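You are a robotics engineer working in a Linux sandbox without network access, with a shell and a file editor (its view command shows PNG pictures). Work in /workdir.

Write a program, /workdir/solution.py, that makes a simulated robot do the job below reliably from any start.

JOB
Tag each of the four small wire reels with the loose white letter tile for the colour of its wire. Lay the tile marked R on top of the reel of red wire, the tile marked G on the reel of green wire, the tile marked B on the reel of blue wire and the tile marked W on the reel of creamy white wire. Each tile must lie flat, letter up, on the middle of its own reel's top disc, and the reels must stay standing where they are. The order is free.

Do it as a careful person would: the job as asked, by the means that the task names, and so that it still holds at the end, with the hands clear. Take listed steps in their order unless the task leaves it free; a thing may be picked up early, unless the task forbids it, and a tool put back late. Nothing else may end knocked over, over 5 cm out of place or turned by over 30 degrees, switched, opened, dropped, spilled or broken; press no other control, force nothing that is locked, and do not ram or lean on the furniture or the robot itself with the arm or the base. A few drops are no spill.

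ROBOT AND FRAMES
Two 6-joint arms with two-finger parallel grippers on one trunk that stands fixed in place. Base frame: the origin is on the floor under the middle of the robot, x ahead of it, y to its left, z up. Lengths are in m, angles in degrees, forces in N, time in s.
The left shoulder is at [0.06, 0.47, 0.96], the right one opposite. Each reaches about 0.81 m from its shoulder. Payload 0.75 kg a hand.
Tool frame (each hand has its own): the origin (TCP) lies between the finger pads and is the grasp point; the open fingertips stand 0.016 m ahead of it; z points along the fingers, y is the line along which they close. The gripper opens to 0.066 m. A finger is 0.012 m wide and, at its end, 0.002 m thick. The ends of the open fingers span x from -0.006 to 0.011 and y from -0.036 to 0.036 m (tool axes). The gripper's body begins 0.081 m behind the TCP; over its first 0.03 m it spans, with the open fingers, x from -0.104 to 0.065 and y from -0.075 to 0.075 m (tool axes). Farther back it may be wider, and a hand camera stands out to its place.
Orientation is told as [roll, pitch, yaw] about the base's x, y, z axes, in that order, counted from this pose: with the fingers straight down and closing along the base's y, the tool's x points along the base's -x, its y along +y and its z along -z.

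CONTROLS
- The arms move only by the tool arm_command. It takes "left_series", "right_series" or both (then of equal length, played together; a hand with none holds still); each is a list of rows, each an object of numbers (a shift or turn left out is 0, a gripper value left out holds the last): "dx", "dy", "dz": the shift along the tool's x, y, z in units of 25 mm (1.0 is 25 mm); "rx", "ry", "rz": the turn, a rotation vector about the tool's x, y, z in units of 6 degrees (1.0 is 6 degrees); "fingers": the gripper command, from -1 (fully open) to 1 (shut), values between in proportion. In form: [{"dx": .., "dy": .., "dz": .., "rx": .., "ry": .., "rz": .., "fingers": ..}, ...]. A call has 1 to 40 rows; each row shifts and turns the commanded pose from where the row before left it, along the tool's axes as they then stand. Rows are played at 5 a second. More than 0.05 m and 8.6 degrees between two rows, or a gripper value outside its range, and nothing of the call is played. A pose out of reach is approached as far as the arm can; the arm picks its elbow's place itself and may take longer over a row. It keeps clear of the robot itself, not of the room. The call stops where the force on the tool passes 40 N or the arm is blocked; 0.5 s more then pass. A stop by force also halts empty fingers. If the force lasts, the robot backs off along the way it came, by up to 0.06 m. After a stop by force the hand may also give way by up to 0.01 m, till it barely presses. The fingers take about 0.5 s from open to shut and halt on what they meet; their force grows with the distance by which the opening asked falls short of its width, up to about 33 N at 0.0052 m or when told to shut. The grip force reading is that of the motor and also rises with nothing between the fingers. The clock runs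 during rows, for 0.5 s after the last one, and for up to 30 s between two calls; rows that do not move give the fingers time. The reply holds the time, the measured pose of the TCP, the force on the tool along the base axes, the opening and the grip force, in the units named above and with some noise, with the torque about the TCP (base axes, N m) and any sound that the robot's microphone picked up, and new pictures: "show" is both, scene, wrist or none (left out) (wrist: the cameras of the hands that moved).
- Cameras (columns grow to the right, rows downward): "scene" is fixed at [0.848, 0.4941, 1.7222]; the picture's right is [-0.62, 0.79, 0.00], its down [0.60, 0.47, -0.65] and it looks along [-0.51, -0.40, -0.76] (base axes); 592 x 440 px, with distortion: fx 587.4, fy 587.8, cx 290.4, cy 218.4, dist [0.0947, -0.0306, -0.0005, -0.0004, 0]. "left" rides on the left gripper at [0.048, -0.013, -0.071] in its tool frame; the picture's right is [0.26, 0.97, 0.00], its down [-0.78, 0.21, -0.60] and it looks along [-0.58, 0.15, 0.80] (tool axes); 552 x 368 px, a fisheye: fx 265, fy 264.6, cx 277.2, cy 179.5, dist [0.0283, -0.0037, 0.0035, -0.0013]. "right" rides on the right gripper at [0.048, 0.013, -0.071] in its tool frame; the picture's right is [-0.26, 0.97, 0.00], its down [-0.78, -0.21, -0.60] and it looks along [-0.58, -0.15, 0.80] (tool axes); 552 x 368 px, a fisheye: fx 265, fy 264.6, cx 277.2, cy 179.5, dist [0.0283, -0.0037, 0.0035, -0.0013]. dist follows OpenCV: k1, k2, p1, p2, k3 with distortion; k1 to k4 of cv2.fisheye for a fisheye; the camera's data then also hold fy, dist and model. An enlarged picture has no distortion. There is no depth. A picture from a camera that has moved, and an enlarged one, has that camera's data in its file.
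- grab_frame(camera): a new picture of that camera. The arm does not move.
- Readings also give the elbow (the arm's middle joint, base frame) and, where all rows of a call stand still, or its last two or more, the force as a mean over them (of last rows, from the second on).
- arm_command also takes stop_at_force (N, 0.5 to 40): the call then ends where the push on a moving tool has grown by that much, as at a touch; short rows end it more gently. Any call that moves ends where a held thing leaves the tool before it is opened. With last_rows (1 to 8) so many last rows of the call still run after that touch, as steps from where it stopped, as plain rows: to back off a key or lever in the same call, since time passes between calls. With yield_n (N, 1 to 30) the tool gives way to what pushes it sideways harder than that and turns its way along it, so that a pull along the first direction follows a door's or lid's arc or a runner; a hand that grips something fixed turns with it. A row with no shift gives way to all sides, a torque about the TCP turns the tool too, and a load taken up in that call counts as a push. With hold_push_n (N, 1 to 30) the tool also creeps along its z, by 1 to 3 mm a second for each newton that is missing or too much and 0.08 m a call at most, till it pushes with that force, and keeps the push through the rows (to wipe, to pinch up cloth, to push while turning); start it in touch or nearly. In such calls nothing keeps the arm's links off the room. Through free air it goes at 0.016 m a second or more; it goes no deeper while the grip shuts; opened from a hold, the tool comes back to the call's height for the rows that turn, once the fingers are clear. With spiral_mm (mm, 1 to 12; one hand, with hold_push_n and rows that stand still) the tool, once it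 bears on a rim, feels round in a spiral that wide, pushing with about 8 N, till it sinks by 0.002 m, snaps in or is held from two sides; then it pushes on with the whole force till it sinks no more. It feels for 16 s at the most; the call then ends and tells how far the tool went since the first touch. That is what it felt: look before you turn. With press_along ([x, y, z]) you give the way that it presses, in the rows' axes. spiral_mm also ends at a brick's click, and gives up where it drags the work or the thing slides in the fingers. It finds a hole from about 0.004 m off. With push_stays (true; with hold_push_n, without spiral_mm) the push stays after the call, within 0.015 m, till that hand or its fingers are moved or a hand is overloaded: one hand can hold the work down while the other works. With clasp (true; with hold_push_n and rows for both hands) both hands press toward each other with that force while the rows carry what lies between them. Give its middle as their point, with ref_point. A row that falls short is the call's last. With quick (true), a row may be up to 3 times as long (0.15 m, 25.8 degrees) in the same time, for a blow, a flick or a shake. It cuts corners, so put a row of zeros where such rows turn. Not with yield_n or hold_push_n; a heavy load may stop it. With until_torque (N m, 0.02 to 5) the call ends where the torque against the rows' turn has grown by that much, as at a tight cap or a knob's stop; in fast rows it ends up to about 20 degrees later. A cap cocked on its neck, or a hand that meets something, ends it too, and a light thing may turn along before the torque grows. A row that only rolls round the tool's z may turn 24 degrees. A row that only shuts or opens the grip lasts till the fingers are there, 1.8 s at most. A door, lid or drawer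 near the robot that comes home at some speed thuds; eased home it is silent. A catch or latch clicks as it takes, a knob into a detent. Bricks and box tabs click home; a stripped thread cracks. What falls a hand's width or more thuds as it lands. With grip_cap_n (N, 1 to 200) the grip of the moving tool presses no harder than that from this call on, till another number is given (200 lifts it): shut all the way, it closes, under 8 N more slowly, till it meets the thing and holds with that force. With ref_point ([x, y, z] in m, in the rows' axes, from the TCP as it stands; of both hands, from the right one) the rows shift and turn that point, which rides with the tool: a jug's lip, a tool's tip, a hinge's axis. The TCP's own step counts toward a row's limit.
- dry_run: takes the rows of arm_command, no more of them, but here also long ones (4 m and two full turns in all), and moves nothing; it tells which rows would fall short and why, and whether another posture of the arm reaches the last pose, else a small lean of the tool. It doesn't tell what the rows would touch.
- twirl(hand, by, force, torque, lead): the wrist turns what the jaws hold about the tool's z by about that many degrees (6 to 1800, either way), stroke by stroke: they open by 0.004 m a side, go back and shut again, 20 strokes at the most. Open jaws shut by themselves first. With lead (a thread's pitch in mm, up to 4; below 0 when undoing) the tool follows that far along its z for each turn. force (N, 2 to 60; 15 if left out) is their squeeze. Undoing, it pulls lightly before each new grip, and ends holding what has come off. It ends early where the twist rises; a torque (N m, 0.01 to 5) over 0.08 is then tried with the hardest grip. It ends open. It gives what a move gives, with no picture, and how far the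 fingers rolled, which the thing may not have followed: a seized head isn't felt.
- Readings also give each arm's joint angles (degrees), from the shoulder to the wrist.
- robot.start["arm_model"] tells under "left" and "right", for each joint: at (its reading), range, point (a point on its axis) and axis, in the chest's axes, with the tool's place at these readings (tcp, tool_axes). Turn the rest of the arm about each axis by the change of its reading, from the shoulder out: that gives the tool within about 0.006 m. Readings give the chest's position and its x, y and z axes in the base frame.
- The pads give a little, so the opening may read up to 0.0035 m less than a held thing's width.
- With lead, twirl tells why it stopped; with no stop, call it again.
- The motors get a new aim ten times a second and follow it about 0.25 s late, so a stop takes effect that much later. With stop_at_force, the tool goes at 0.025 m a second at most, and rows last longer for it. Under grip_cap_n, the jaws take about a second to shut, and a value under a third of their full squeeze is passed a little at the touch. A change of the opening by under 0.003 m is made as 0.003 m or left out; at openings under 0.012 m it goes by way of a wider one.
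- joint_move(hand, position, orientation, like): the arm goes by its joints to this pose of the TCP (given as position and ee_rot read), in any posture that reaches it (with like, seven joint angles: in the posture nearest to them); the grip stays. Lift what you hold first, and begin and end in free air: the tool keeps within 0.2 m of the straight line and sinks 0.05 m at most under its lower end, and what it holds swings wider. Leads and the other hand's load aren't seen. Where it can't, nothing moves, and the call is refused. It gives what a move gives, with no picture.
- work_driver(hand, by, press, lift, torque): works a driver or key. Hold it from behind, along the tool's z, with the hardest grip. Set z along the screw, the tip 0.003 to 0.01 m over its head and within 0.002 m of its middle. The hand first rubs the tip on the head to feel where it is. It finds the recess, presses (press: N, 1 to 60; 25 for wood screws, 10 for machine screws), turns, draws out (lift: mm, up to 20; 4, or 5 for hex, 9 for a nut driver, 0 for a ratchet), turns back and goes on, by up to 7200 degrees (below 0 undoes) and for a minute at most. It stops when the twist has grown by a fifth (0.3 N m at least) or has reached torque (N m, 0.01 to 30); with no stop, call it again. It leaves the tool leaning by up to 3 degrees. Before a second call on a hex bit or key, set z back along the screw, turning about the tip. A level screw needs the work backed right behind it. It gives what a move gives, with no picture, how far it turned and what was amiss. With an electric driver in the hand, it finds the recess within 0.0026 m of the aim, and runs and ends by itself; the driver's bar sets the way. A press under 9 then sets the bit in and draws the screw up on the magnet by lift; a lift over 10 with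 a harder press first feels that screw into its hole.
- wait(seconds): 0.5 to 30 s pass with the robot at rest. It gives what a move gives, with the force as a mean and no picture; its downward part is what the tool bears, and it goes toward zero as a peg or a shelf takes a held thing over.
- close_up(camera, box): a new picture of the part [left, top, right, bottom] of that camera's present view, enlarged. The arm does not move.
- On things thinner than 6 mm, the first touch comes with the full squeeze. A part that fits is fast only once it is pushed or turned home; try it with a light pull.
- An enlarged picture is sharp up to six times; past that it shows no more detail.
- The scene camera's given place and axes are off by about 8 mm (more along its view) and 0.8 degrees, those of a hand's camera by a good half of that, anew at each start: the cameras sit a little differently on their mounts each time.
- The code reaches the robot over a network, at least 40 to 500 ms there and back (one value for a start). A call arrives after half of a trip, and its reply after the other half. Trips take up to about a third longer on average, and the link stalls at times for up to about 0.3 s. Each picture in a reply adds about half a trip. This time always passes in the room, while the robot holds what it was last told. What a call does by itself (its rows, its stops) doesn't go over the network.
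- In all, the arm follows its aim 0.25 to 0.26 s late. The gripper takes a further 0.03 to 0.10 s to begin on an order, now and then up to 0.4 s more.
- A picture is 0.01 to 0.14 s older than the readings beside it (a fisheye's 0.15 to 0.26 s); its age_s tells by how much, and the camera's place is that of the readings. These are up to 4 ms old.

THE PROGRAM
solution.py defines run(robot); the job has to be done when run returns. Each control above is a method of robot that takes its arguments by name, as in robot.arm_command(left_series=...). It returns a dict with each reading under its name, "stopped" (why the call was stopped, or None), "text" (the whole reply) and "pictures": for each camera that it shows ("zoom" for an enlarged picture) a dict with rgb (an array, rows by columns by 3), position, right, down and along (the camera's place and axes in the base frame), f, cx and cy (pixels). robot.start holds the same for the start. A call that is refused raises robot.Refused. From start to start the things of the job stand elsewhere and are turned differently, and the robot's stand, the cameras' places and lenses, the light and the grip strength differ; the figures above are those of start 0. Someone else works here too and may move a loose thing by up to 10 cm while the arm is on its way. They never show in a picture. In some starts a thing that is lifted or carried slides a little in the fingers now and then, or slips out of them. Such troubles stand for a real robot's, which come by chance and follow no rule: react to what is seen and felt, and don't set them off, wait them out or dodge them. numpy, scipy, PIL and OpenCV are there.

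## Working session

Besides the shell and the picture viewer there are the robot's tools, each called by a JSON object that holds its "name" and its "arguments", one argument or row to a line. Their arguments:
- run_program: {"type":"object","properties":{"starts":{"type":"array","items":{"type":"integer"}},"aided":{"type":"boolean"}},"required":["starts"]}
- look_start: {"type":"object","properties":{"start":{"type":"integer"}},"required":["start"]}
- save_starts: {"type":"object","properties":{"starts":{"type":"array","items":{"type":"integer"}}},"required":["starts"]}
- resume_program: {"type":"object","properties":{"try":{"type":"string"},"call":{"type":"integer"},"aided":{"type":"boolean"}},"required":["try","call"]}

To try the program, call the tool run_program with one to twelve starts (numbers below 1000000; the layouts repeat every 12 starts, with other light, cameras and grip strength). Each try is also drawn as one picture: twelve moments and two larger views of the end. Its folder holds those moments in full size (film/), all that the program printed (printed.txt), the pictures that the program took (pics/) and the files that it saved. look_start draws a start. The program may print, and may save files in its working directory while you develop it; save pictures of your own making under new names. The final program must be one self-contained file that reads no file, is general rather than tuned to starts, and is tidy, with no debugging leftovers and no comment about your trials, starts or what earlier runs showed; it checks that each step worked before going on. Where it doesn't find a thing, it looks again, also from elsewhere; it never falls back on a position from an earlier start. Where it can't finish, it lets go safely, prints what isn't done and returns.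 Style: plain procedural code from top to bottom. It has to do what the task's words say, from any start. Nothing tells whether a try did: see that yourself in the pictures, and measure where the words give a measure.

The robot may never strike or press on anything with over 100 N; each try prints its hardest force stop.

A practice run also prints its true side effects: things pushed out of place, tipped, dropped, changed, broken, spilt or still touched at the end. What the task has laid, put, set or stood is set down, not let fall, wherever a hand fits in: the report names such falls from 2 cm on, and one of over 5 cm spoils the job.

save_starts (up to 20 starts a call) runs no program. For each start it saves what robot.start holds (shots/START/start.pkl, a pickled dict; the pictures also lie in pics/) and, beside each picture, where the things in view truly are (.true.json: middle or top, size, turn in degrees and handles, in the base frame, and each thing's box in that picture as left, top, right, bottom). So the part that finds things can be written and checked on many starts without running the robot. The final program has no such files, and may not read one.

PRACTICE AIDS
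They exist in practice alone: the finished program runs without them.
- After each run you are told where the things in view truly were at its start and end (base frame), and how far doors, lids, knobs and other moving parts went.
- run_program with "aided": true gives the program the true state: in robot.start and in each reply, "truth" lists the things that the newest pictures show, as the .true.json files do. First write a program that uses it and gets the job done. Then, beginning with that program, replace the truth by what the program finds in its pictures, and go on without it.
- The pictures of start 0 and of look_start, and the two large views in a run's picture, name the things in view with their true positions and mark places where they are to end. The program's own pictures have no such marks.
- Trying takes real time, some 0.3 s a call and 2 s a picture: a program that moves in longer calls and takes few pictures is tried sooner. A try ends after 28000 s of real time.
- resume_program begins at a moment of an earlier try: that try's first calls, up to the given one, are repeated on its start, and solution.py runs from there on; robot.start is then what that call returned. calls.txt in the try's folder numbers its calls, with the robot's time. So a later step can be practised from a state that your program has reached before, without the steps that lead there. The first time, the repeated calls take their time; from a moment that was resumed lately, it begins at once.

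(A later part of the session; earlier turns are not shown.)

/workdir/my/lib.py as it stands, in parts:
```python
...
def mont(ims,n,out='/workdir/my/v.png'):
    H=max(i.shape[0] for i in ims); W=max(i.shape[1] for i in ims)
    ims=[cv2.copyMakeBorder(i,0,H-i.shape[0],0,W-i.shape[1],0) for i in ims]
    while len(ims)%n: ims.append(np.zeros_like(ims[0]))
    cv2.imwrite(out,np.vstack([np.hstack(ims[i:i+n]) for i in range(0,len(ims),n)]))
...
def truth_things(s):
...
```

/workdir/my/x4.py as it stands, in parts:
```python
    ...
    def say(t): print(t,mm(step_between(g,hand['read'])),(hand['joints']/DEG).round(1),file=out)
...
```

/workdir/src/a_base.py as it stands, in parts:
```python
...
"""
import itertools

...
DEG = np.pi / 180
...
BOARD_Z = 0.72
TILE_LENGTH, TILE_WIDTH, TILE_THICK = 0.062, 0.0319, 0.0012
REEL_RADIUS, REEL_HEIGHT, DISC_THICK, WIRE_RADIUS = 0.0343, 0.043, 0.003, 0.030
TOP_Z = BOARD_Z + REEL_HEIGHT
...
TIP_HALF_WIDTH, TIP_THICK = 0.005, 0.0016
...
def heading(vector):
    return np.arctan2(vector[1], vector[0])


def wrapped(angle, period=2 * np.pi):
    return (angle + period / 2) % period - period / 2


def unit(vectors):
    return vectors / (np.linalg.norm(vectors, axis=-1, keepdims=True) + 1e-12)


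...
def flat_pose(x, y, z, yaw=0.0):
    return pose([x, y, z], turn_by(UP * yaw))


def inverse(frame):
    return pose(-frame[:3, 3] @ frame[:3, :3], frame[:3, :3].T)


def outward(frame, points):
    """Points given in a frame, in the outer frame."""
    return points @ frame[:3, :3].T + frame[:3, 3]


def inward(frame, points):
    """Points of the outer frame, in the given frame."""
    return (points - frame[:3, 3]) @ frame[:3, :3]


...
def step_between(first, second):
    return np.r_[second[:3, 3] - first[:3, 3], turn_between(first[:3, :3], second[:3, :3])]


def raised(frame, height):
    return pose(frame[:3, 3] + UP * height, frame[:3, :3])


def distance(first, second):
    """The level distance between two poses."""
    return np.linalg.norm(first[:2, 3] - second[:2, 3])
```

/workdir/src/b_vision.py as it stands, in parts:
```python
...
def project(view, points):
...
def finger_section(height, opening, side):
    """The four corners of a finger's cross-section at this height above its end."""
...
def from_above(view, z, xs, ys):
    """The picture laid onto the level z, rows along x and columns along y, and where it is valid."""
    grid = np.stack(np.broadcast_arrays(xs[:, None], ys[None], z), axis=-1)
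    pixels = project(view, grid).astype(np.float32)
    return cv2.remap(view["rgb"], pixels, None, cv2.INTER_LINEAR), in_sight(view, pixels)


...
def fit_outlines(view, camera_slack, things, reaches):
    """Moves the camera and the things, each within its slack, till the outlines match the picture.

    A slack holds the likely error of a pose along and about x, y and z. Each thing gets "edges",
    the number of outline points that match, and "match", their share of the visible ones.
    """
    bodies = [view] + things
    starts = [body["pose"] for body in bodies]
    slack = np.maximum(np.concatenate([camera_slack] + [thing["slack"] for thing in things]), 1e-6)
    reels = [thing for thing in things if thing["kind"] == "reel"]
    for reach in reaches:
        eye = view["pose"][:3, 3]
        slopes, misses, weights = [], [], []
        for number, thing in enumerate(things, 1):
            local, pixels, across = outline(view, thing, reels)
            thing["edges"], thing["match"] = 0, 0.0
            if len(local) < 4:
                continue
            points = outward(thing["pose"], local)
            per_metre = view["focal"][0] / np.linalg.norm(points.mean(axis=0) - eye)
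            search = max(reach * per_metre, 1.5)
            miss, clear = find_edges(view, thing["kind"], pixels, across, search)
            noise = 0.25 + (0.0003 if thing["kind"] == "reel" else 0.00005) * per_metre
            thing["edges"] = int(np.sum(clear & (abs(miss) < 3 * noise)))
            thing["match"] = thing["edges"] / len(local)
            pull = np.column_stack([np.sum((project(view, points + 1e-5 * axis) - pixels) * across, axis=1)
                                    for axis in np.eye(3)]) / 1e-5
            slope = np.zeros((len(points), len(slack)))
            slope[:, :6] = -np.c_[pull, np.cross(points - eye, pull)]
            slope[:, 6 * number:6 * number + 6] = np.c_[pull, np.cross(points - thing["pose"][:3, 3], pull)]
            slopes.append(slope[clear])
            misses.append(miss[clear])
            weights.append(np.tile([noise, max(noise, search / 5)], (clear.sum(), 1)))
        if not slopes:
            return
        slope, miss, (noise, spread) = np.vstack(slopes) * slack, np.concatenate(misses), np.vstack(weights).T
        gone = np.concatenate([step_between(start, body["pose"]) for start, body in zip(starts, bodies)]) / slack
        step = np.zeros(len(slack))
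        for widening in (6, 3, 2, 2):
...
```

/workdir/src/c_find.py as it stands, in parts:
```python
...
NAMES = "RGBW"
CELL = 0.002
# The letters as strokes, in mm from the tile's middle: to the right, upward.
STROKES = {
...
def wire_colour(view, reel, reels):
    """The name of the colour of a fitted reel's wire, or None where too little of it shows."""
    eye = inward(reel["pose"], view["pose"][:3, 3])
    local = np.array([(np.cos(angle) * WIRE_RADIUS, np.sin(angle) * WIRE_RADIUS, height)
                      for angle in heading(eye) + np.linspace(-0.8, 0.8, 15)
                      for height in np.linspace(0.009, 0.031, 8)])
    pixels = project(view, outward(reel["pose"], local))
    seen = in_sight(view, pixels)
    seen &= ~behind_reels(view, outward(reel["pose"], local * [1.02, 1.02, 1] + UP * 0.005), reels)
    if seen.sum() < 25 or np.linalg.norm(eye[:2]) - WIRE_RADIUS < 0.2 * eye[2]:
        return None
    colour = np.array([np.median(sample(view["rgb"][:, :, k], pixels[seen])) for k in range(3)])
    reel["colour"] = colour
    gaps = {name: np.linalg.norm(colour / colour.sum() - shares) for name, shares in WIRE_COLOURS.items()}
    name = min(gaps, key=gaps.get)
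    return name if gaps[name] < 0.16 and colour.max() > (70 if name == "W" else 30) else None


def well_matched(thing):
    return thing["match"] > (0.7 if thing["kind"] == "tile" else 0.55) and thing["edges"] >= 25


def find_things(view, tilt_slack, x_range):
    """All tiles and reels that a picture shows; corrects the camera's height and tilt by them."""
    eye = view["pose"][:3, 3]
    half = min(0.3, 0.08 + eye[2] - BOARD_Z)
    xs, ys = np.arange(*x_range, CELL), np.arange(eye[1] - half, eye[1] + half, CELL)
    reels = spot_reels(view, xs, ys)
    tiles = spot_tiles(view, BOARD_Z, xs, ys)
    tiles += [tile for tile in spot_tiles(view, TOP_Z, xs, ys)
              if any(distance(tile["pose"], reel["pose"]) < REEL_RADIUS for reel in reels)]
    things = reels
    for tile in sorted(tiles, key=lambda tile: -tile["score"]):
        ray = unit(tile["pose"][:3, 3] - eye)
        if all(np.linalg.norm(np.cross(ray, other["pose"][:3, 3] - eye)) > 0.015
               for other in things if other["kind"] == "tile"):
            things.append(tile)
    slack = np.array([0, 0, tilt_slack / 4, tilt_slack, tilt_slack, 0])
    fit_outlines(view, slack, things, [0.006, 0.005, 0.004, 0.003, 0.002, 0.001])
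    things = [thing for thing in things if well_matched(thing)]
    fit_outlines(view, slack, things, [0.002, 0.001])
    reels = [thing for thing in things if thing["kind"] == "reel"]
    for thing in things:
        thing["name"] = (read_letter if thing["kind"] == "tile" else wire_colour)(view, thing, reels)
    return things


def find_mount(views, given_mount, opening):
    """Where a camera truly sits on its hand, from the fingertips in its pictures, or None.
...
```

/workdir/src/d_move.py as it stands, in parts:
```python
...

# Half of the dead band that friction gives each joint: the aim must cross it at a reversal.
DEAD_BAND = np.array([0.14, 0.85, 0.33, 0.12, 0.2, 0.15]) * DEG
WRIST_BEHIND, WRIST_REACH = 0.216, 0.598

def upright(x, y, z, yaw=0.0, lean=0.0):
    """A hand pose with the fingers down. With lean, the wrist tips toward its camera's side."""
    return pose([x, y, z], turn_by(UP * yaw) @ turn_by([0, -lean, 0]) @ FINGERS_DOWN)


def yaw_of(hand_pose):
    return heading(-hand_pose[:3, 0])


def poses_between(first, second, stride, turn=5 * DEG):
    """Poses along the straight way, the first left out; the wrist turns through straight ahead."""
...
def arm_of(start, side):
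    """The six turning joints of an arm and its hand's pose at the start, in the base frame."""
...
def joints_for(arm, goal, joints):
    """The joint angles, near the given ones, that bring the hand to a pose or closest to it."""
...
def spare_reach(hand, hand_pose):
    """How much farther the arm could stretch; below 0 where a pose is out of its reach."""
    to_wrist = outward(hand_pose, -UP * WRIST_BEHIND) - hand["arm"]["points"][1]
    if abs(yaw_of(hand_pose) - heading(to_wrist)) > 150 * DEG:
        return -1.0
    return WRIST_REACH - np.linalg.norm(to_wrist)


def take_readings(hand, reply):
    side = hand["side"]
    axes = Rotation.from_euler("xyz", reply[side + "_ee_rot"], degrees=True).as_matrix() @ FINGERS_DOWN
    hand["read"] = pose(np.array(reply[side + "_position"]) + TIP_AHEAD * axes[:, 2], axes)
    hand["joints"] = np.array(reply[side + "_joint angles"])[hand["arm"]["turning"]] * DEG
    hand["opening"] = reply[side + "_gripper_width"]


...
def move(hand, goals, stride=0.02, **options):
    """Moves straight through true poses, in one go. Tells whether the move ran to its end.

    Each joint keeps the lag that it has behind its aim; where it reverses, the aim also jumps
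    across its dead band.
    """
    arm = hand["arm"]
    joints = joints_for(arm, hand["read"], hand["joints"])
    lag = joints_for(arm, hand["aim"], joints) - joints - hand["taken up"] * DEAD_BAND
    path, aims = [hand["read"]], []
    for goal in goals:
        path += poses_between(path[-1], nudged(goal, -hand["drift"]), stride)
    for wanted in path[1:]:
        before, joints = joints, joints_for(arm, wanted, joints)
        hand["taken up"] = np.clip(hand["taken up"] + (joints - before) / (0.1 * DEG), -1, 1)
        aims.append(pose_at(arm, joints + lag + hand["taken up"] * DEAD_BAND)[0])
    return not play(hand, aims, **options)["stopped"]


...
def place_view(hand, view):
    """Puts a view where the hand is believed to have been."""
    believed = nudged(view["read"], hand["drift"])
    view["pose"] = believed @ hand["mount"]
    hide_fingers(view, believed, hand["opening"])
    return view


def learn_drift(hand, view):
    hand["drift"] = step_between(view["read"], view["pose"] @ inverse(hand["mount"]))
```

```bash
cd /workdir; python3 - <<'EOF'
import re
p='src/b_vision.py'; s=open(p).read()
s=s.replace('''    A slack holds the likely error of a pose along and about x, y and z. Each thing gets "edges",
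    the number of outline points that match, and "match", their share of the visible ones.
''','''    A slack holds the likely error of a pose along and about x, y and z. Each thing gets "match",
    the share of its visible outline points that match, and "pinned", the number of those that
    fix it in its least certain direction.
''')
s=s.replace('''            thing["edges"], thing["match"] = 0, 0.0
''','''            thing["match"], thing["pinned"] = 0.0, 0.0
''')
s=s.replace('''            thing["edges"] = int(np.sum(clear & (abs(miss) < 3 * noise)))
            thing["match"] = thing["edges"] / len(local)
            pull = np.column_stack([np.sum((project(view, points + 1e-5 * axis) - pixels) * across, axis=1)
                                    for axis in np.eye(3)]) / 1e-5
''','''            pull = np.column_stack([np.sum((project(view, points + 1e-5 * axis) - pixels) * across, axis=1)
                                    for axis in np.eye(3)]) / 1e-5
            matched = unit(pull[clear & (abs(miss) < 3 * noise), :2])
            thing["match"] = len(matched) / len(local)
            thing["pinned"] = np.linalg.eigvalsh(matched.T @ matched)[0]
''')
open(p,'w').write(s)
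p='src/c_find.py'; s=open(p).read()
s=s.replace('''    reel["colour"] = colour
''','')
s=s.replace('''and thing["edges"] >= 25''','''and thing["pinned"] >= 9''')
open(p,'w').write(s)
p='src/d_move.py'; s=open(p).read()
s=s.replace('''# Half of the dead band that friction gives each joint: the aim must cross it at a reversal.
DEAD_BAND = np.array([0.14, 0.85, 0.33, 0.12, 0.2, 0.15]) * DEG
WRIST''','''WRIST''')
s=s.replace('''def take_readings(''','''def dead_band(hand):
    """Half of the lag that friction gives each joint; the shoulder's grows with its load."""
    stretch = np.linalg.norm(hand["read"][:2, 3] - hand["arm"]["points"][1, :2])
    return np.array([0.07, 0.33 + 1.6 * stretch, 0.3, 0.05, 0.12, 0.08]) * DEG


def take_readings(''')
s=s.replace('''    arm = hand["arm"]
    joints = joints_for(arm, hand["read"], hand["joints"])''','''    arm, band = hand["arm"], dead_band(hand)
    joints = joints_for(arm, hand["read"], hand["joints"])''')
s=s.replace('hand["taken up"] * DEAD_BAND','hand["taken up"] * band').replace('/ (0.1 * DEG), -1, 1)','/ (0.13 * DEG), -1, 1)')
open(p,'w').write(s)
EOF
cat > src/e_map.py <<'EOF'

# ------------------------------------------------------------------ the map

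def new_scene():
    """Tiles and reels by name, the board's frame, and the y at which the light box begins."""
    return {"tile": {}, "reel": {}, "board": None, "box": None}


def all_things(scene):
    return [*scene["tile"].values(), *scene["reel"].values()]


def same_place(first, second, within):
    step = step_between(first["pose"], second["pose"])
    swing = wrapped(step[5], np.pi) * TILE_LENGTH / 2 if first["kind"] == "tile" else 0
    return np.linalg.norm([*step[:3], swing]) < within


def counterpart(scene, thing):
    """The thing on the map that a sighting stands for, or None."""
    if thing["name"]:
        return scene[thing["kind"]].get(thing["name"])
    return next((known for known in scene[thing["kind"]].values() if same_place(known, thing, 0.012)), None)


def level_change(about, shift_and_turn):
    """The transform that turns about a point and then shifts, on the level."""
    x, y, turn = shift_and_turn
    return flat_pose(about[0] + x, about[1] + y, 0, turn) @ flat_pose(-about[0], -about[1], 0)


def align_to_map(scene, view, things, slack):
    """Shifts and turns a view and its things on the level, so that they agree with the map.

    Things that disagree with the rest have been moved, and get no say.
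    """
    eye = view["pose"][:3, 3]
    slopes, misses = [], []
    for thing in things:
        known = counterpart(scene, thing)
        if known:
            x, y, _ = thing["pose"][:3, 3] - eye
            step = step_between(thing["pose"], known["pose"])
            lever = 0.03 if thing["kind"] == "tile" else 0
            slopes.append([[1, 0, -y], [0, 1, x], [0, 0, lever]])
            misses.append([step[0], step[1], lever * wrapped(step[5], np.pi)])
    if not slopes:
        return
    slopes, misses, change = np.array(slopes), np.array(misses), np.zeros(3)
    prior = np.diag([slack ** -2, slack ** -2, (5 * slack) ** -2])
    for spread in np.geomspace(2.5 * slack, 0.002, 12):
        trust = 1 / (1 + np.sum((misses - slopes @ change) ** 2, axis=1) / spread ** 2) ** 2 * (3 / spread) ** 2
        change = np.linalg.solve(np.einsum("n,nij,nik->jk", trust, slopes, slopes) + prior,
                                 np.einsum("n,nij,ni->j", trust, slopes, misses))
    for body in [view] + things:
        body["pose"] = level_change(eye, change) @ body["pose"]


def enter_on_map(scene, view, things):
    """Puts sightings on the map, unless it holds the same place from a much clearer one."""
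    for thing in things:
        known = counterpart(scene, thing)
        thing["quality"] = thing["pinned"] / np.linalg.norm(thing["pose"][:3, 3] - view["pose"][:3, 3]) ** 2
        if known and same_place(known, thing, 0.0025) and thing["quality"] < 0.7 * known["quality"]:
            known["seen"] = True
        elif thing["name"] or (known and (thing["kind"] == "reel" or same_place(known, thing, 0.0025))):
            thing.update(name=thing["name"] or known["name"], seen=True)
            scene[thing["kind"]][thing["name"]] = thing


def take_in(scene, hand, view, slack):
    """Finds the things in a view, learns from them where the hand is, and updates the map."""
    place_view(hand, view)
    things = find_things(view, 4 * slack)
    if things:
        align_to_map(scene, view, things, slack)
        learn_drift(hand, view)
        enter_on_map(scene, view, things)
    return things


def anchor_map(scene, sightings):
    """Shifts and turns the map, so that the hands stood about where their motors say."""
    on_map = np.array([(view["pose"] @ inverse(hand["mount"]))[:2, 3] for hand, view in sightings])
    by_motors = np.array([view["read"][:2, 3] for _, view in sightings])
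    middle, spokes = on_map.mean(axis=0), on_map - on_map.mean(axis=0)
    turn = np.sum(spokes[:, ::-1] * [-1, 1] * (by_motors - on_map)) / (np.sum(spokes ** 2) + 0.002)
    change = level_change(middle, [*(by_motors - on_map).mean(axis=0), turn])
    for body in all_things(scene) + [view for _, view in sightings]:
        body["pose"] = change @ body["pose"]
    for hand, view in sightings:
        learn_drift(hand, view)

EOF
python3 - <<'EOF'
p='/workdir/src/c_find.py'; s=open(p).read()
s=s.replace('def find_things(view, tilt_slack, x_range):','def find_things(view, tilt_slack):')
s=s.replace('np.arange(*x_range, CELL)','np.arange(*SEARCH_X, CELL)')
s=s.replace('CELL = 0.002\n','CELL, SEARCH_X = 0.002, (0.22, 0.60)\n')
open(p,'w').write(s)
EOF
cat > my/t8.py <<'EOF'
exec(open('/workdir/my/lib.py').read())
class Fake: pass
def load(s,run='009'):
    log=pickle.load(open(f'/workdir/runs/{run}_start{s}/log.pkl','rb'))
    hands={side:dict(side=side,drift=np.zeros(6),mount=log['mount'][side],opening=0.066,held=None,arm=arm_of(log['start'],side)) for side in ('left','right')}
    V=log['views']
    for v in V:
        v['rgb']=v['rgb'].astype(np.float32); v['blue']=v['rgb'][:,:,2].copy(); v['bright']=v['rgb'].max(2)
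    for side,h in hands.items(): h['mount']=find_mount([v for v in V if v['side']==side],h['mount'],0.066)
    scene=new_scene(); S=[]
    for v in V[:4]+V[4:][::-1]:
        h=hands[v['side']]; T=take_in(scene,h,v,0.015); S.append((h,v)); anchor_map(scene,S); v['things']=T
        print('  ',v['side'],' '.join('%s%s:%.2f/%d'%(t['kind'][0],t['name'],t['match'],t['pinned']) for t in T),(h['drift']*[1e3,1e3,1e3,57,57,57]).round(1))
    return scene,hands,S
if __name__=='__main__':
  ims=[]; OUT={}
  for s in (2,4,10,11):
    print(s); scene,hands,S=load(s); OUT[s]=(scene,hands,S)
    for t in truth_things(s):
        k=scene[t['kind']].get(t['name']); print(t['kind'][0]+t['name'],None if k is None else (step_between(t['pose'],k['pose'])[:2]*1e3).round(1),end=' ')
    print()
    xs=np.arange(.22,.6,.002); ys=np.arange(-.45,.55,.002); A=[]
    for h,v in S:
        im,ok=from_above(v,BOARD_Z,xs,ys); ok&=abs(ys-v['pose'][1,3])[None]<0.2; A.append(np.where(ok[...,None],im,np.nan))
    A=np.array(A); med=np.nan_to_num(np.nanmedian(A,0)); 
    wood=(A[...,0]-A[...,2])/(A.sum(-1)+60); 
    ims+= [med[::-1,::-1,::-1].astype('u1'), cv2.cvtColor(np.clip(np.nan_to_num(np.nanmedian(wood,0))*1000,0,255).astype('u1')[::-1,::-1],8),cv2.cvtColor(np.clip(np.nan_to_num(np.nanmax(wood,0))*1000,0,255).astype('u1')[::-1,::-1],8)]
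  mont(ims,3); pickle.dump(OUT,open('/workdir/my/surveys.pkl','wb'))
EOF
python3 my/t8.py 2>&1 | grep -v Warn
```

```text
  A=np.array(A); med=np.nan_to_num(np.nanmedian(A,0));
  ims+= [med[::-1,::-1,::-1].astype('u1'), cv2.cvtColor(np.clip(np.nan_to_num(np.nanmedian(wood,0))*1000,0,255).astype('u1')[::-1,::-1],8),cv2.cvtColor(np.clip(np.nan_to_num(np.nanmax(wood,0))*1000,0,255).astype('u1')[::-1,::-1],8)]
2
   left rW:0.98/54 tW:0.99/33 [ 0.   0.   0.9 -1.6  3.2 -0. ]
   left rW:0.98/53 rB:0.94/13 tW:1.00/35 [-0.  -0.6  1.9 -1.5  3.8  1.3]
   left rB:0.98/54 rW:0.96/15 tB:1.00/36 tW:1.00/35 [-0.2  1.5  2.1 -0.1  4.   2.1]
   left rB:0.98/53 rW:0.97/49 tB:1.00/35 tG:1.00/33 [-0.5  0.7  0.8 -0.2  3.7  1.7]
   right rG:0.98/53 rB:1.00/11 rR:0.89/15 tG:1.00/35 tR:1.00/27 [ 1.2 -4.2 -0.1 -0.3 -1.4  0.1]
   right rG:1.00/54 rNone:0.37/16 tR:1.00/35 tG:1.00/36 [ 0.  -0.6  1.4 -0.7 -1.1 -0.1]
   right rR:0.79/37 rG:0.96/20 tR:1.00/36 [ 0.2 -3.1 -2.3 -0.5 -1.3  0.1]
   right rR:0.75/36 [-2.  -3.  -3.  -0.3 -1.8  0.4]
tR [ 4.2 -4.4] tG [ 4.8 -4.3] tB [ 5.5 -4.3] tW [ 6.7 -4. ] rR [ 3.1 -4.8] rG [ 4.5 -4.5] rB [ 5.6 -4.5] rW [ 7.1 -3.4] 
4
   left rW:0.98/53 rB:1.00/14 [ 0.   0.   1.   0.8 -0.  -0. ]
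   left rW:0.85/40 rB:0.96/52 tG:1.00/36 tW:1.00/36 [ 0.9 -0.3 -1.   0.2  0.8 -1.5]
   left rW:0.98/52 rB:0.97/42 tW:1.00/35 [-1.  -0.5 -0.2  0.8  0.1 -0.6]
   left rW:0.99/54 rG:0.96/52 rB:0.91/37 rR:0.99/32 tB:1.00/35 tG:1.00/35 tW:1.00/35 tR:1.00/32 [-0.9 -0.7 -0.4  0.7 -0.1 -0.1]
   right rG:0.84/40 rB:0.96/52 rR:0.91/49 rW:0.97/24 tR:1.00/35 tG:1.00/35 tB:1.00/35 tW:1.00/36 [-2.5  2.   2.7  2.6  0.5  0.9]
   right rG:0.98/53 rR:0.99/34 rB:1.00/16 tR:1.00/35 [-0.8 -1.3  2.   3.4  0.7  0.9]
   right rR:0.97/51 rG:1.00/33 tR:1.00/35 tB:1.00/35 [ 0.5  1.4  1.4  2.6 -0.1  0.6]
   right rR:0.94/48 [-1.  -0.7  0.5  3.1 -0.8  0.4]
tR [ 7.6 -2.7] tG [ 6.2 -2.6] tB [ 5.3 -2.6] tW [ 3.3 -2.2] rR [ 8.6 -2.1] rG [ 6.7 -2.7] rB [ 4.6 -2.8] rW [ 2.3 -2.3] 
10
   left rW:0.99/53 tW:1.00/35 [ 0.   0.  -0.4  1.2 -2.1  0. ]
   left rW:0.97/52 tW:1.00/36 [ 0.9 -0.2 -1.   1.3 -2.1 -1.2]
   left rB:1.00/54 rW:1.00/45 tW:1.00/36 [ 0.2 -1.   0.4  0.4 -2.1 -2.2]
   left rW:0.97/54 rB:0.97/52 rG:0.98/22 tB:1.00/35 tG:1.00/35 tW:1.00/36 tR:0.91/18 [ 0.3 -1.   0.2  0.4 -2.2 -1.9]
   right rG:0.96/50 rNone:0.34/14 rR:0.89/21 tG:1.00/35 tR:0.99/35 [-0.  -2.2  0.4  2.1  2.3 -4.6]
   right rG:0.98/53 rR:0.59/9 tR:1.00/35 [-0.7 -3.4  0.9  2.4  2.4 -4.8]
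   right rR:0.85/40 tR:0.80/17 [-1.2  5.3 -0.8  1.3  1.  -6.2]
   right rR:0.81/38 [-3.2  3.5 -1.2  2.3  0.7 -6.2]
tR [7.  2.4] tG [5.9 1.6] tB [5.4 2.1] tW [3.  3.6] rR [8.8 3.5] rG [6.4 2.4] rB [4.3 2.8] rW [1.2 2.6] 
11
   left rW:0.99/53 [ 0.   0.  -0.2 -0.4  1.8 -0. ]
   left rW:0.97/51 tW:1.00/34 [ 0.6  0.1  0.3 -0.2  2.3 -1.3]
   left rB:0.99/53 rW:1.00/17 tW:1.00/35 [-0.   2.7  0.3  0.2  2.1 -1.4]
   left rW:0.97/54 rB:0.98/53 tB:1.00/35 tW:1.00/35 [-0.2  0.8  0.6  0.4  2.1 -1.5]
   right rR:0.98/54 rG:0.87/42 tG:1.00/35 tR:1.00/36 tB:1.00/28 [ 0.3 -1.8 -0.1 -2.2 -3.1  2.2]
   right rR:0.95/48 rG:0.84/39 tR:1.00/35 [-0.1 -1.3  0.1 -1.9 -3.1  3. ]
   right rR:0.98/52 tR:1.00/35 [-0.1 -3.5  0.  -2.4 -2.5  3.3]
   right rR:0.98/53 rNone:0.41/21 tR:1.00/18 [-1.  -5.   0.4 -2.  -2.6  3.9]
tR [ 0.8 -5. ] tG [ 2.4 -4.1] tB [ 3.  -4.1] tW [ 4.7 -3.9] rR [-1.4 -5.1] rG [ 1.4 -4.9] rB [ 3.3 -4.4] rW [ 5.6 -3.9] 
```

View /workdir/my/v.png

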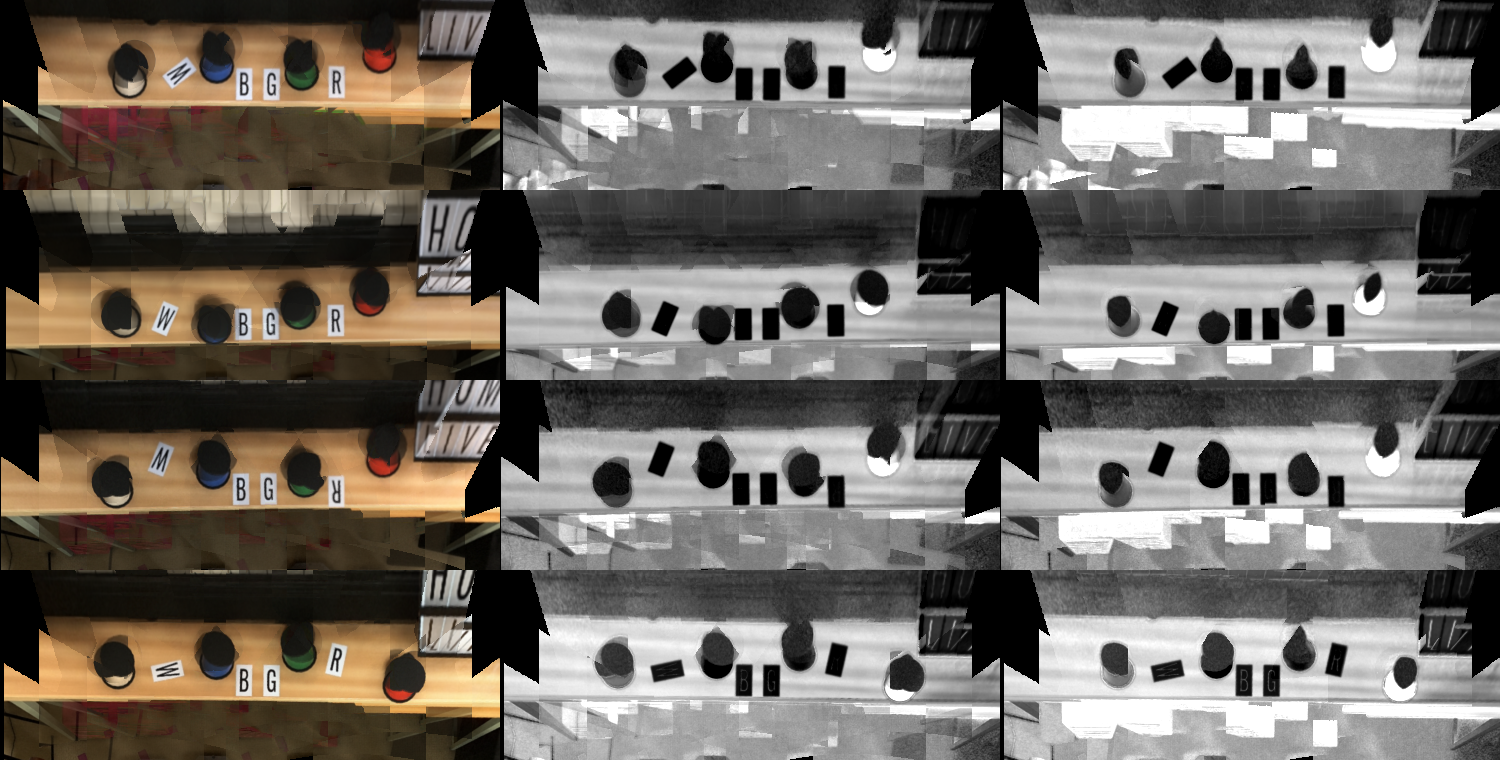

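```bash
cd /workdir; python3 - <<'EOF'
p='/workdir/src/c_find.py'; s=open(p).read()
s=s.replace('''    fit_outlines(view, slack, things, [0.006, 0.005, 0.004, 0.003, 0.002, 0.001])
    things = [thing for thing in things if well_matched(thing)]
    fit_outlines(view, slack, things, [0.002, 0.001])
''','''    for reaches in ([0.006, 0.005, 0.004, 0.003, 0.002, 0.001], [0.002, 0.001]):
        fit_outlines(view, slack, things, reaches)
        things = [thing for thing in things if well_matched(thing)]
''')
open(p,'w').write(s)
EOF
cat >> src/e_map.py <<'EOF'

def measure_furniture(scene, views):
    """Finds the board's front edge, and how far to the right the board is free of the light box."""
    xs, ys = np.arange(*SEARCH_X, CELL), np.arange(-0.45, 0.4, CELL)
    layers = [from_above(view, BOARD_Z, xs, ys) for view in views]
    colours = np.array([image for image, _ in layers])
    valid = np.array([seen & (abs(ys - view["pose"][1, 3]) < 0.2) for (_, seen), view in zip(layers, views)])
    wood = np.clip(colours[..., 1] - 0.6 * colours[..., 2], 0, None) * valid
    rise = np.sum((np.roll(wood, -2, axis=1) - np.roll(wood, 2, axis=1))
                  * (np.roll(valid, -2, axis=1) & np.roll(valid, 2, axis=1)), axis=0)
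    rise /= np.maximum(valid.sum(axis=0), 1)

    def along(image, x, slope):
        return map_coordinates(image, [(x + slope * ys - xs[0]) / CELL, np.arange(len(ys))], order=1)

    lines = itertools.product(xs[5:-70], np.arange(-0.04, 0.041, 0.005))
    edge, slope = max(lines, key=lambda line: along(rise, *line)[ys > -0.1].sum())
    scene["board"] = flat_pose(edge, 0, BOARD_Z, -slope)
    warmth = np.max((colours[..., 0] - colours[..., 2]) / (colours.sum(axis=-1) + 60) * valid, axis=0)
    strip = np.median([along(warmth, edge + depth, slope) for depth in np.arange(0.1, 0.13, CELL)], axis=0)
    free = [ys[strip > 0.7 * np.median(strip)].min()]
    for reel in scene["reel"].values():
        x, y, _ = inward(scene["board"], reel["pose"][:3, 3])
        free += [y - np.sqrt(REEL_RADIUS ** 2 - max(BOX_FRONT - x, 0) ** 2)] if x > BOX_FRONT - REEL_RADIUS else []
    scene["box"] = min(free)

EOF
cat > src/f_room.py <<'EOF'

# ------------------------------------------------------------------ room for the hand

# The piano as steps: how far behind the board's front edge each begins, and its height.
PIANO_STEPS = [(0.134, 0.092), (0.148, 0.108), (0.198, 0.122)]
BOX_FRONT, BOX_HEIGHT = 0.091, 0.225
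STAND_FRONT, STAND_Z = 0.21, 0.84
# The hand's body as blocks: x from and to, half the width, height above the tips from and to.
HAND_BLOCKS = [(-0.033, 0.033, 0.076, 0.089, 0.125), (0.02, 0.068, 0.04, 0.08, 0.125),
               (-0.106, -0.033, 0.028, 0.107, 0.14), (-0.12, 0.045, 0.045, 0.125, 0.22)]
# The gaps that the hand likes to keep.
WANTED_GAP = {"furniture": 0.02, "reel": 0.009, "tile": 0.004}


def block_edges(low, high, spacing=0.015):
    """Points along the twelve edges of a block."""
    corners = np.array(list(itertools.product(*zip(low, high))))
    return np.vstack([np.linspace(first, second, int(np.linalg.norm(second - first) / spacing) + 2)
                      for first, second in itertools.combinations(corners, 2) if np.sum(first != second) == 1])


BODY_POINTS = np.vstack([block_edges((x_from, -half, -top), (x_to, half, -bottom))
                         for x_from, x_to, half, bottom, top in HAND_BLOCKS])
TILE_POINTS = block_edges((-TILE_LENGTH / 2, -TILE_WIDTH / 2, 0), (TILE_LENGTH / 2, TILE_WIDTH / 2, 0), 0.002)


@functools.lru_cache
def hand_points(opening):
    heights = [*np.arange(0, 0.056, 0.0025), 0.065, 0.075, 0.089]
    sections = [finger_section(height, opening, side) for height in heights for side in (-1, 1)]
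    return np.vstack([BODY_POINTS] + [np.linspace(section[:2], section[2:], 5).reshape(-1, 3) for section in sections])


def outside(*overhangs):
    """The distance to a block, from how far a point lies beyond each of its faces; below 0 inside."""
    overhangs = np.array(overhangs)
    return np.linalg.norm(np.maximum(overhangs, 0), axis=0) + np.minimum(overhangs.max(axis=0), 0)


def gap_to(thing, points):
    x, y, z = inward(thing["pose"], points).T
    if thing["kind"] == "reel":
        return outside(np.hypot(x, y) - REEL_RADIUS, z - REEL_HEIGHT)
    return outside(abs(x) - TILE_LENGTH / 2, abs(y) - TILE_WIDTH / 2, z - TILE_THICK)


def furniture_gap(scene, points):
    x, y, z = inward(scene["board"], points).T
    gaps = [outside(front - x, z - height) for front, height in PIANO_STEPS]
    gaps += [outside(BOX_FRONT - x, y - scene["box"], z - BOX_HEIGHT),
             outside(points[:, 0] - STAND_FRONT, points[:, 2] - STAND_Z)]
    return np.min(gaps)


def room(scene, hand_poses, opening, spared=()):
    """The least gap around the hand at these poses, as a share of the wanted one, 1 at the most."""
    points = np.vstack([outward(hand_pose, hand_points(opening)) for hand_pose in hand_poses])
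    shares = [1, furniture_gap(scene, points) / WANTED_GAP["furniture"]]
    low = points[points[:, 2] < TOP_Z + 0.02]
    shares += [gap_to(thing, low).min() / WANTED_GAP[thing["kind"]] for thing in all_things(scene)
               if len(low) and not any(thing is other for other in spared)]
    return min(shares)

EOF
sed -i 's/^import itertools$/import functools\nimport itertools/' src/a_base.py
cat > my/t9.py <<'EOF'
exec(open('/workdir/my/lib.py').read())
OUT=pickle.load(open('/workdir/my/surveys.pkl','rb'))
for s,(scene,hands,S) in OUT.items():
    t=time.time(); measure_furniture(scene,[v for h,v in S]); 
    b=scene['board']; print(s,b[0,3],heading(b[:3,0])/DEG,scene['box'],time.time()-t,[ (n,inward(b,scene['tile'][n]['pose'][:3,3]).round(4)) for n in 'GB'])
EOF
python3 my/t9.py
```

```text
2 0.3860000000000001 1.1927080055488188e-15 -0.28999999999999987 0.27449655532836914 [('G', array([0.0438, 0.0057, 0.    ])), ('B', array([0.0445, 0.0607, 0.    ]))]
4 0.29200000000000004 0.8594366926962356 -0.2939999999999999 0.2220439910888672 [('G', array([0.0393, 0.0068, 0.    ])), ('B', array([0.0392, 0.0618, 0.    ]))]
10 0.3400000000000001 1.4323944878270582 -0.28599999999999987 0.21836543083190918 [('G', array([0.0412, 0.0106, 0.    ])), ('B', array([0.0421, 0.0661, 0.    ]))]
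11 0.3360000000000001 -0.2864788975654103 -0.2939999999999999 0.22144412994384766 [('G', array([0.0413, 0.0061, 0.    ])), ('B', array([0.0417, 0.0611, 0.    ]))]
```

```bash
cd /workdir; sed -i 's/    free = \[ys\[strip > 0.7 \* np.median(strip)\].min()\]/    free = [ys[strip > 0.7 * np.median(strip)].min() + 3 * CELL]/' src/e_map.py
cat > src/g_plan.py <<'EOF'

# ------------------------------------------------------------------ planning

CARRY_Z = TOP_Z + 0.009
RELEASE_OPENING = 0.046
LEAST_ROOM = 0.25


def reel_under(scene, tile):
    """The reel that a tile lies on, or None."""
    if tile["pose"][2, 3] < TOP_Z - 0.01:
        return None
    return min(scene["reel"].values(), key=lambda reel: distance(reel["pose"], tile["pose"]), default=None)


def at_height(hand_pose, z):
    return raised(hand_pose, z - hand_pose[2, 3])


def reach_cost(hand, hand_poses):
    spare = min(spare_reach(hand, hand_pose) for hand_pose in hand_poses)
    return np.inf if spare < 0 else 3 * max(1 - spare / 0.05, 0) ** 2


def room_cost(share):
    return np.inf if share < LEAST_ROOM else 20 * (1 - share) ** 2


def grasps_on(tile):
    """Hand poses that pinch a tile across its width, each with its opening and a cost."""
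    for way, lean, shift in itertools.product((0, np.pi), np.arange(-6, 31, 6) * DEG, np.arange(-3, 4) * 0.007):
        yaw = wrapped(heading(tile["pose"][:3, 0]) + way)
        x, y, z = outward(tile["pose"], np.array([shift, 0, 0]))
        cost = ((lean - 4 * DEG) / (12 * DEG)) ** 2 + (shift / 0.014) ** 2 + (yaw / (80 * DEG)) ** 2
        for opening, tightness in ((0.044, 0), (0.040, 0.7), (0.037, 2.5)):
            yield upright(x, y, z + TIP_HALF_WIDTH * abs(np.sin(lean)), yaw, lean), opening, cost + tightness


def plan_placing(scene, hand, start, held, reel, spared):
    """The hand pose that sets a held tile on the middle of a reel, and its cost; or None."""
    best = None, np.inf
    x, y, _ = reel["pose"][:3, 3]
    for swing in np.array([0, *np.outer(np.arange(1, 11), (15, -15)).ravel()]) * DEG:
        cost = (swing / (60 * DEG)) ** 2
        if cost >= best[1]:
            break
        goal = flat_pose(x, y, TOP_Z, heading((start @ held)[:3, 0]) + swing) @ inverse(held)
        cost += (yaw_of(goal) / (80 * DEG)) ** 2 + reach_cost(hand, [goal, raised(goal, 0.03)])
        if cost < best[1]:
            way = poses_between(at_height(start, CARRY_Z), at_height(goal, CARRY_Z), 0.03, 20 * DEG)
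            cost += room_cost(room(scene, [goal], RELEASE_OPENING, [reel, *spared]))
            cost += room_cost(room(scene, way, 0.034, all_things(scene)))
            best = min(best, (goal, cost), key=lambda option: option[1])
    return best


def plan_transfer(scene, hands, tile):
    """The best way to take a tile and set it on its reel with one hand, or None."""
    best = {"cost": np.inf}
    spared = [tile, reel_under(scene, tile)]
    for grasp, opening, cost in sorted(grasps_on(tile), key=lambda option: option[2]):
        if cost >= best["cost"]:
            break
        tips = inward(scene["board"], outward(grasp, np.array([[0, -0.02, 0], [0, 0.02, 0]])))
        cost += 4 * (tips[:, 0].min() < 0.012)
        cost += room_cost(room(scene, [grasp, raised(grasp, 0.02)], opening, spared))
        for hand in hands:
            total = cost + reach_cost(hand, [grasp, raised(grasp, 0.06)])
            if total < best["cost"]:
                held = inverse(grasp) @ tile["pose"]
                total += plan_placing(scene, hand, grasp, held, scene["reel"][tile["name"]], [tile])[1]
            if total < best["cost"]:
                best = {"cost": total, "hand": hand, "tile": tile, "grasp": grasp, "opening": opening}
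    return best if best["cost"] < np.inf else None

EOF
cat > my/t10.py <<'EOF'
exec(open('/workdir/my/lib.py').read())
import re
def true_scene(s):
    T=truth_things(s); scene=new_scene()
    for t in T: scene[t['kind']][t['name']]=t
    g=scene['tile']['G']['pose'][:2,3]
    start=pickle.load(open(f'/workdir/shots/{s}/start.pkl','rb'))
    keys=[t for c in ['scene','left','right'] for t in json.load(open(f'/workdir/shots/{s}/pics/000_{c}.true.json'))['things'] if 'piano' in t['name'] and 'sharp' not in t['name']]
    edge=round((keys[0]['centre'][0]-0.547)/0.05)*0.05+0.335
    scene['board']=flat_pose(edge,0,BOARD_Z); scene['box']=-0.283+(0.05 if abs(g[1]-0.06)<0.02 else 0)
    hands=[dict(side=side,arm=arm_of(start,side)) for side in ('left','right')]
    return scene,hands
def lean_of(p): return np.arcsin(p[2,0]*-1)/DEG
def solve(scene,hands,verbose=True):
    todo=list('RGBW'); out=[]
    while todo:
        t0=time.time(); plans=[p for p in (plan_transfer(scene,hands,scene['tile'][n]) for n in todo) if p]
        if not plans:
            out.append('NO PLAN '+''.join(todo)); break
        p=min(plans,key=lambda p:p['cost']); t=p['tile']; n=t['name']; g=p['grasp']; held=inverse(g)@t['pose']; reel=scene['reel'][n]
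        goal,c=plan_placing(scene,p['hand'],g,held,reel,[t])
        pts=outward(g,hand_points(p['opening']))
        out.append('%s %s c%.1f yaw%4.0f lean%3.0f sh%3.0f op%2.0f | furn%3.0f reel%3.0f tile%3.0f spare%3.0f | place yaw%4.0f c%.1f spare%3.0f furn%3.0f t%.1f'%(n,p['hand']['side'][0],p['cost'],yaw_of(g)/DEG,lean_of(g),1e3*inward(t['pose'],g[:3,3])[0],1e3*p['opening'],1e3*furniture_gap(scene,pts),1e3*min(gap_to(r,pts).min() for r in scene['reel'].values()),1e3*min(gap_to(r,pts).min() for r in scene['tile'].values() if r is not t),1e3*spare_reach(p['hand'],g),yaw_of(goal)/DEG,c,1e3*spare_reach(p['hand'],goal),1e3*furniture_gap(scene,outward(goal,hand_points(0.046))),time.time()-t0))
        t['pose']=goal@held; todo.remove(n)
    return out
if __name__=='__main__':
  for s in range(12):
    try: scene,hands=true_scene(s)
    except Exception as e: print(s,'err',e); continue
    print(s,'edge',round(scene['board'][0,3],3),scene['box'],len(all_things(scene)))
    for l in solve(scene,hands): print('   ',l)
EOF
python3 my/t10.py
```

```text
0 edge 0.335 -0.283 8
    B l c2.4 yaw  -0 lean 18 sh-14 op44 | furn 48 reel 11 tile 13 spare129 | place yaw  -0 c0.0 spare156 furn 67 t0.5
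    R r c4.0 yaw  -0 lean 18 sh-21 op44 | furn 46 reel  8 tile 81 spare177 | place yaw  -0 c0.0 spare245 furn 34 t0.4
    G r c6.9 yaw  -0 lean 30 sh-21 op44 | furn 22 reel 10 tile 59 spare 81 | place yaw  -0 c0.0 spare129 furn 40 t0.4
    NO PLAN W
1 edge 0.285 -0.23299999999999998 8
    G l c0.4 yaw  -0 lean  6 sh -7 op44 | furn 23 reel 10 tile 29 spare125 | place yaw  -0 c0.1 spare 43 furn 40 t0.5
    W l c1.0 yaw -50 lean  6 sh  0 op44 | furn 22 reel 39 tile 36 spare271 | place yaw  -5 c0.6 spare283 furn 20 t0.5
    R r c2.4 yaw  -0 lean  6 sh-21 op44 | furn 18 reel 12 tile 12 spare138 | place yaw  -0 c0.0 spare213 furn 25 t0.5
    B l c14.2 yaw -78 lean -6 sh 21 op40 | furn 22 reel  8 tile 52 spare152 | place yaw-153 c5.2 spare177 furn 22 t0.4
2 edge 0.385 -0.283 8
    B l c2.4 yaw  -0 lean 18 sh-14 op44 | furn 60 reel 11 tile 13 spare102 | place yaw  -0 c0.0 spare124 furn 67 t0.3
    W l c3.3 yaw -52 lean 18 sh  7 op44 | furn 16 reel  8 tile 37 spare193 | place yaw -37 c0.3 spare261 furn 62 t0.3
    R r c3.7 yaw  -0 lean 18 sh-21 op44 | furn 61 reel  9 tile 81 spare147 | place yaw -15 c0.1 spare154 furn 20 t0.2
    G r c4.2 yaw  -0 lean 18 sh-21 op44 | furn 65 reel  8 tile 53 spare 43 | place yaw  -0 c0.0 spare 82 furn 81 t0.1
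3 edge 0.335 -0.283 8
    R r c3.2 yaw  -9 lean 18 sh -7 op40 | furn 24 reel  7 tile 63 spare143 | place yaw   6 c0.1 spare235 furn 21 t1.7
    G r c8.3 yaw -88 lean -0 sh  7 op44 | furn 32 reel  9 tile 44 spare 42 | place yaw   2 c2.6 spare 44 furn 18 t1.4
    W l c9.4 yaw  41 lean 12 sh  7 op44 | furn  7 reel  4 tile 75 spare170 | place yaw  26 c0.2 spare255 furn 46 t0.4
    B l c9.6 yaw  -0 lean 30 sh-21 op40 | furn 22 reel  6 tile 81 spare150 | place yaw  -0 c0.0 spare205 furn 31 t0.2
4 edge 0.285 -0.283 8
    W l c4.8 yaw -24 lean 12 sh 21 op40 | furn 17 reel  7 tile101 spare246 | place yaw  -9 c0.1 spare298 furn 44 t0.6
    R r c5.5 yaw  -0 lean 12 sh-14 op40 | furn 13 reel  5 tile 83 spare188 | place yaw  -0 c0.0 spare220 furn 20 t0.5
    NO PLAN GB
5 edge 0.335 -0.23299999999999998 8
    B l c0.3 yaw  -0 lean  6 sh -7 op44 | furn 23 reel 16 tile 14 spare142 | place yaw  -0 c0.0 spare145 furn 26 t0.1
    R r c0.4 yaw  -0 lean 12 sh  0 op44 | furn 29 reel 13 tile 81 spare112 | place yaw  -0 c0.0 spare177 furn 21 t0.1
    W l c0.7 yaw -29 lean  6 sh -7 op44 | furn 22 reel 30 tile 50 spare252 | place yaw   1 c0.3 spare235 furn 25 t0.1
    G l c0.7 yaw  -0 lean 12 sh  0 op44 | furn 33 reel  9 tile 54 spare106 | place yaw -15 c0.2 spare 41 furn 20 t0.0
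6 edge 0.285 -0.23299999999999998 8
    B l c0.3 yaw  -0 lean  6 sh -7 op44 | furn 23 reel  9 tile 13 spare171 | place yaw  -0 c0.0 spare186 furn 34 t0.3
    W l c0.5 yaw  10 lean 12 sh  0 op44 | furn 20 reel 17 tile 27 spare274 | place yaw  10 c0.0 spare316 furn 36 t0.3
    R r c1.6 yaw  -0 lean 12 sh -7 op40 | furn 20 reel  8 tile 84 spare142 | place yaw  -0 c0.0 spare211 furn 23 t0.3
    NO PLAN G
7 edge 0.285 -0.283 8
    W l c3.7 yaw  10 lean 12 sh-14 op44 | furn 13 reel  6 tile 90 spare213 | place yaw  10 c0.0 spare300 furn 42 t1.7
    B l c4.5 yaw  -0 lean  6 sh-21 op44 | furn 13 reel  8 tile 13 spare136 | place yaw  -0 c0.0 spare164 furn 52 t1.6
    R r c9.7 yaw   2 lean  6 sh -7 op44 | furn 18 reel 11 tile 91 spare187 | place yaw   2 c9.2 spare249 furn 10 t1.5
    NO PLAN G
8 edge 0.335 -0.283 8
    B l c2.4 yaw  -0 lean 18 sh-14 op44 | furn 48 reel 11 tile 14 spare129 | place yaw  -0 c0.0 spare156 furn 67 t0.6
    W l c4.9 yaw  26 lean 24 sh 14 op40 | furn 30 reel  8 tile 10 spare201 | place yaw  11 c0.1 spare311 furn 39 t0.6
    G r c12.9 yaw   1 lean 30 sh-21 op40 | furn 21 reel  4 tile 61 spare 83 | place yaw   1 c0.0 spare126 furn 36 t0.4
    NO PLAN R
9 edge 0.385 -0.23299999999999998 8
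    W l c0.8 yaw -34 lean 12 sh  0 op44 | furn 23 reel  9 tile 90 spare196 | place yaw -19 c0.1 spare213 furn 27 t0.5
    R r c2.3 yaw -17 lean 12 sh  7 op40 | furn 22 reel  7 tile 81 spare 70 | place yaw  13 c0.3 spare173 furn 20 t0.5
    G l c3.5 yaw  -0 lean 12 sh-21 op44 | furn 49 reel 28 tile  6 spare 90 | place yaw -30 c0.8 spare 32 furn 30 t0.3
    B l c3.6 yaw  -0 lean 18 sh-21 op44 | furn 49 reel  9 tile 36 spare119 | place yaw  -0 c0.0 spare165 furn 74 t0.1
10 edge 0.335 -0.283 8
    B l c2.4 yaw  -0 lean 18 sh-14 op44 | furn 48 reel 11 tile 13 spare129 | place yaw  -0 c0.0 spare156 furn 67 t0.6
    G r c3.6 yaw  -0 lean 18 sh-21 op44 | furn 41 reel 10 tile 53 spare 66 | place yaw  -0 c0.0 spare123 furn 61 t0.5
    W l c4.5 yaw -22 lean 18 sh 14 op44 | furn 14 reel  7 tile 49 spare225 | place yaw  -7 c0.1 spare321 furn 49 t0.4
    R r c4.9 yaw  -0 lean 24 sh 14 op44 | furn 31 reel  8 tile  9 spare195 | place yaw  -0 c1.0 spare233 furn 17 t0.3
11 edge 0.335 -0.283 8
    G r c0.4 yaw  -0 lean  6 sh -7 op44 | furn 23 reel 11 tile 14 spare 39 | place yaw  -0 c0.0 spare 55 furn 31 t0.5
    B l c2.4 yaw  -0 lean 18 sh-14 op44 | furn 48 reel 11 tile 57 spare129 | place yaw  -0 c0.0 spare156 furn 67 t0.5
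    R r c10.5 yaw -12 lean 24 sh-21 op37 | furn 44 reel  6 tile 12 spare146 | place yaw -12 c0.0 spare279 furn 22 t0.5
    W l c12.2 yaw -78 lean 24 sh-14 op44 | furn  8 reel  4 tile 87 spare250 | place yaw -48 c0.6 spare326 furn 55 t0.2
```

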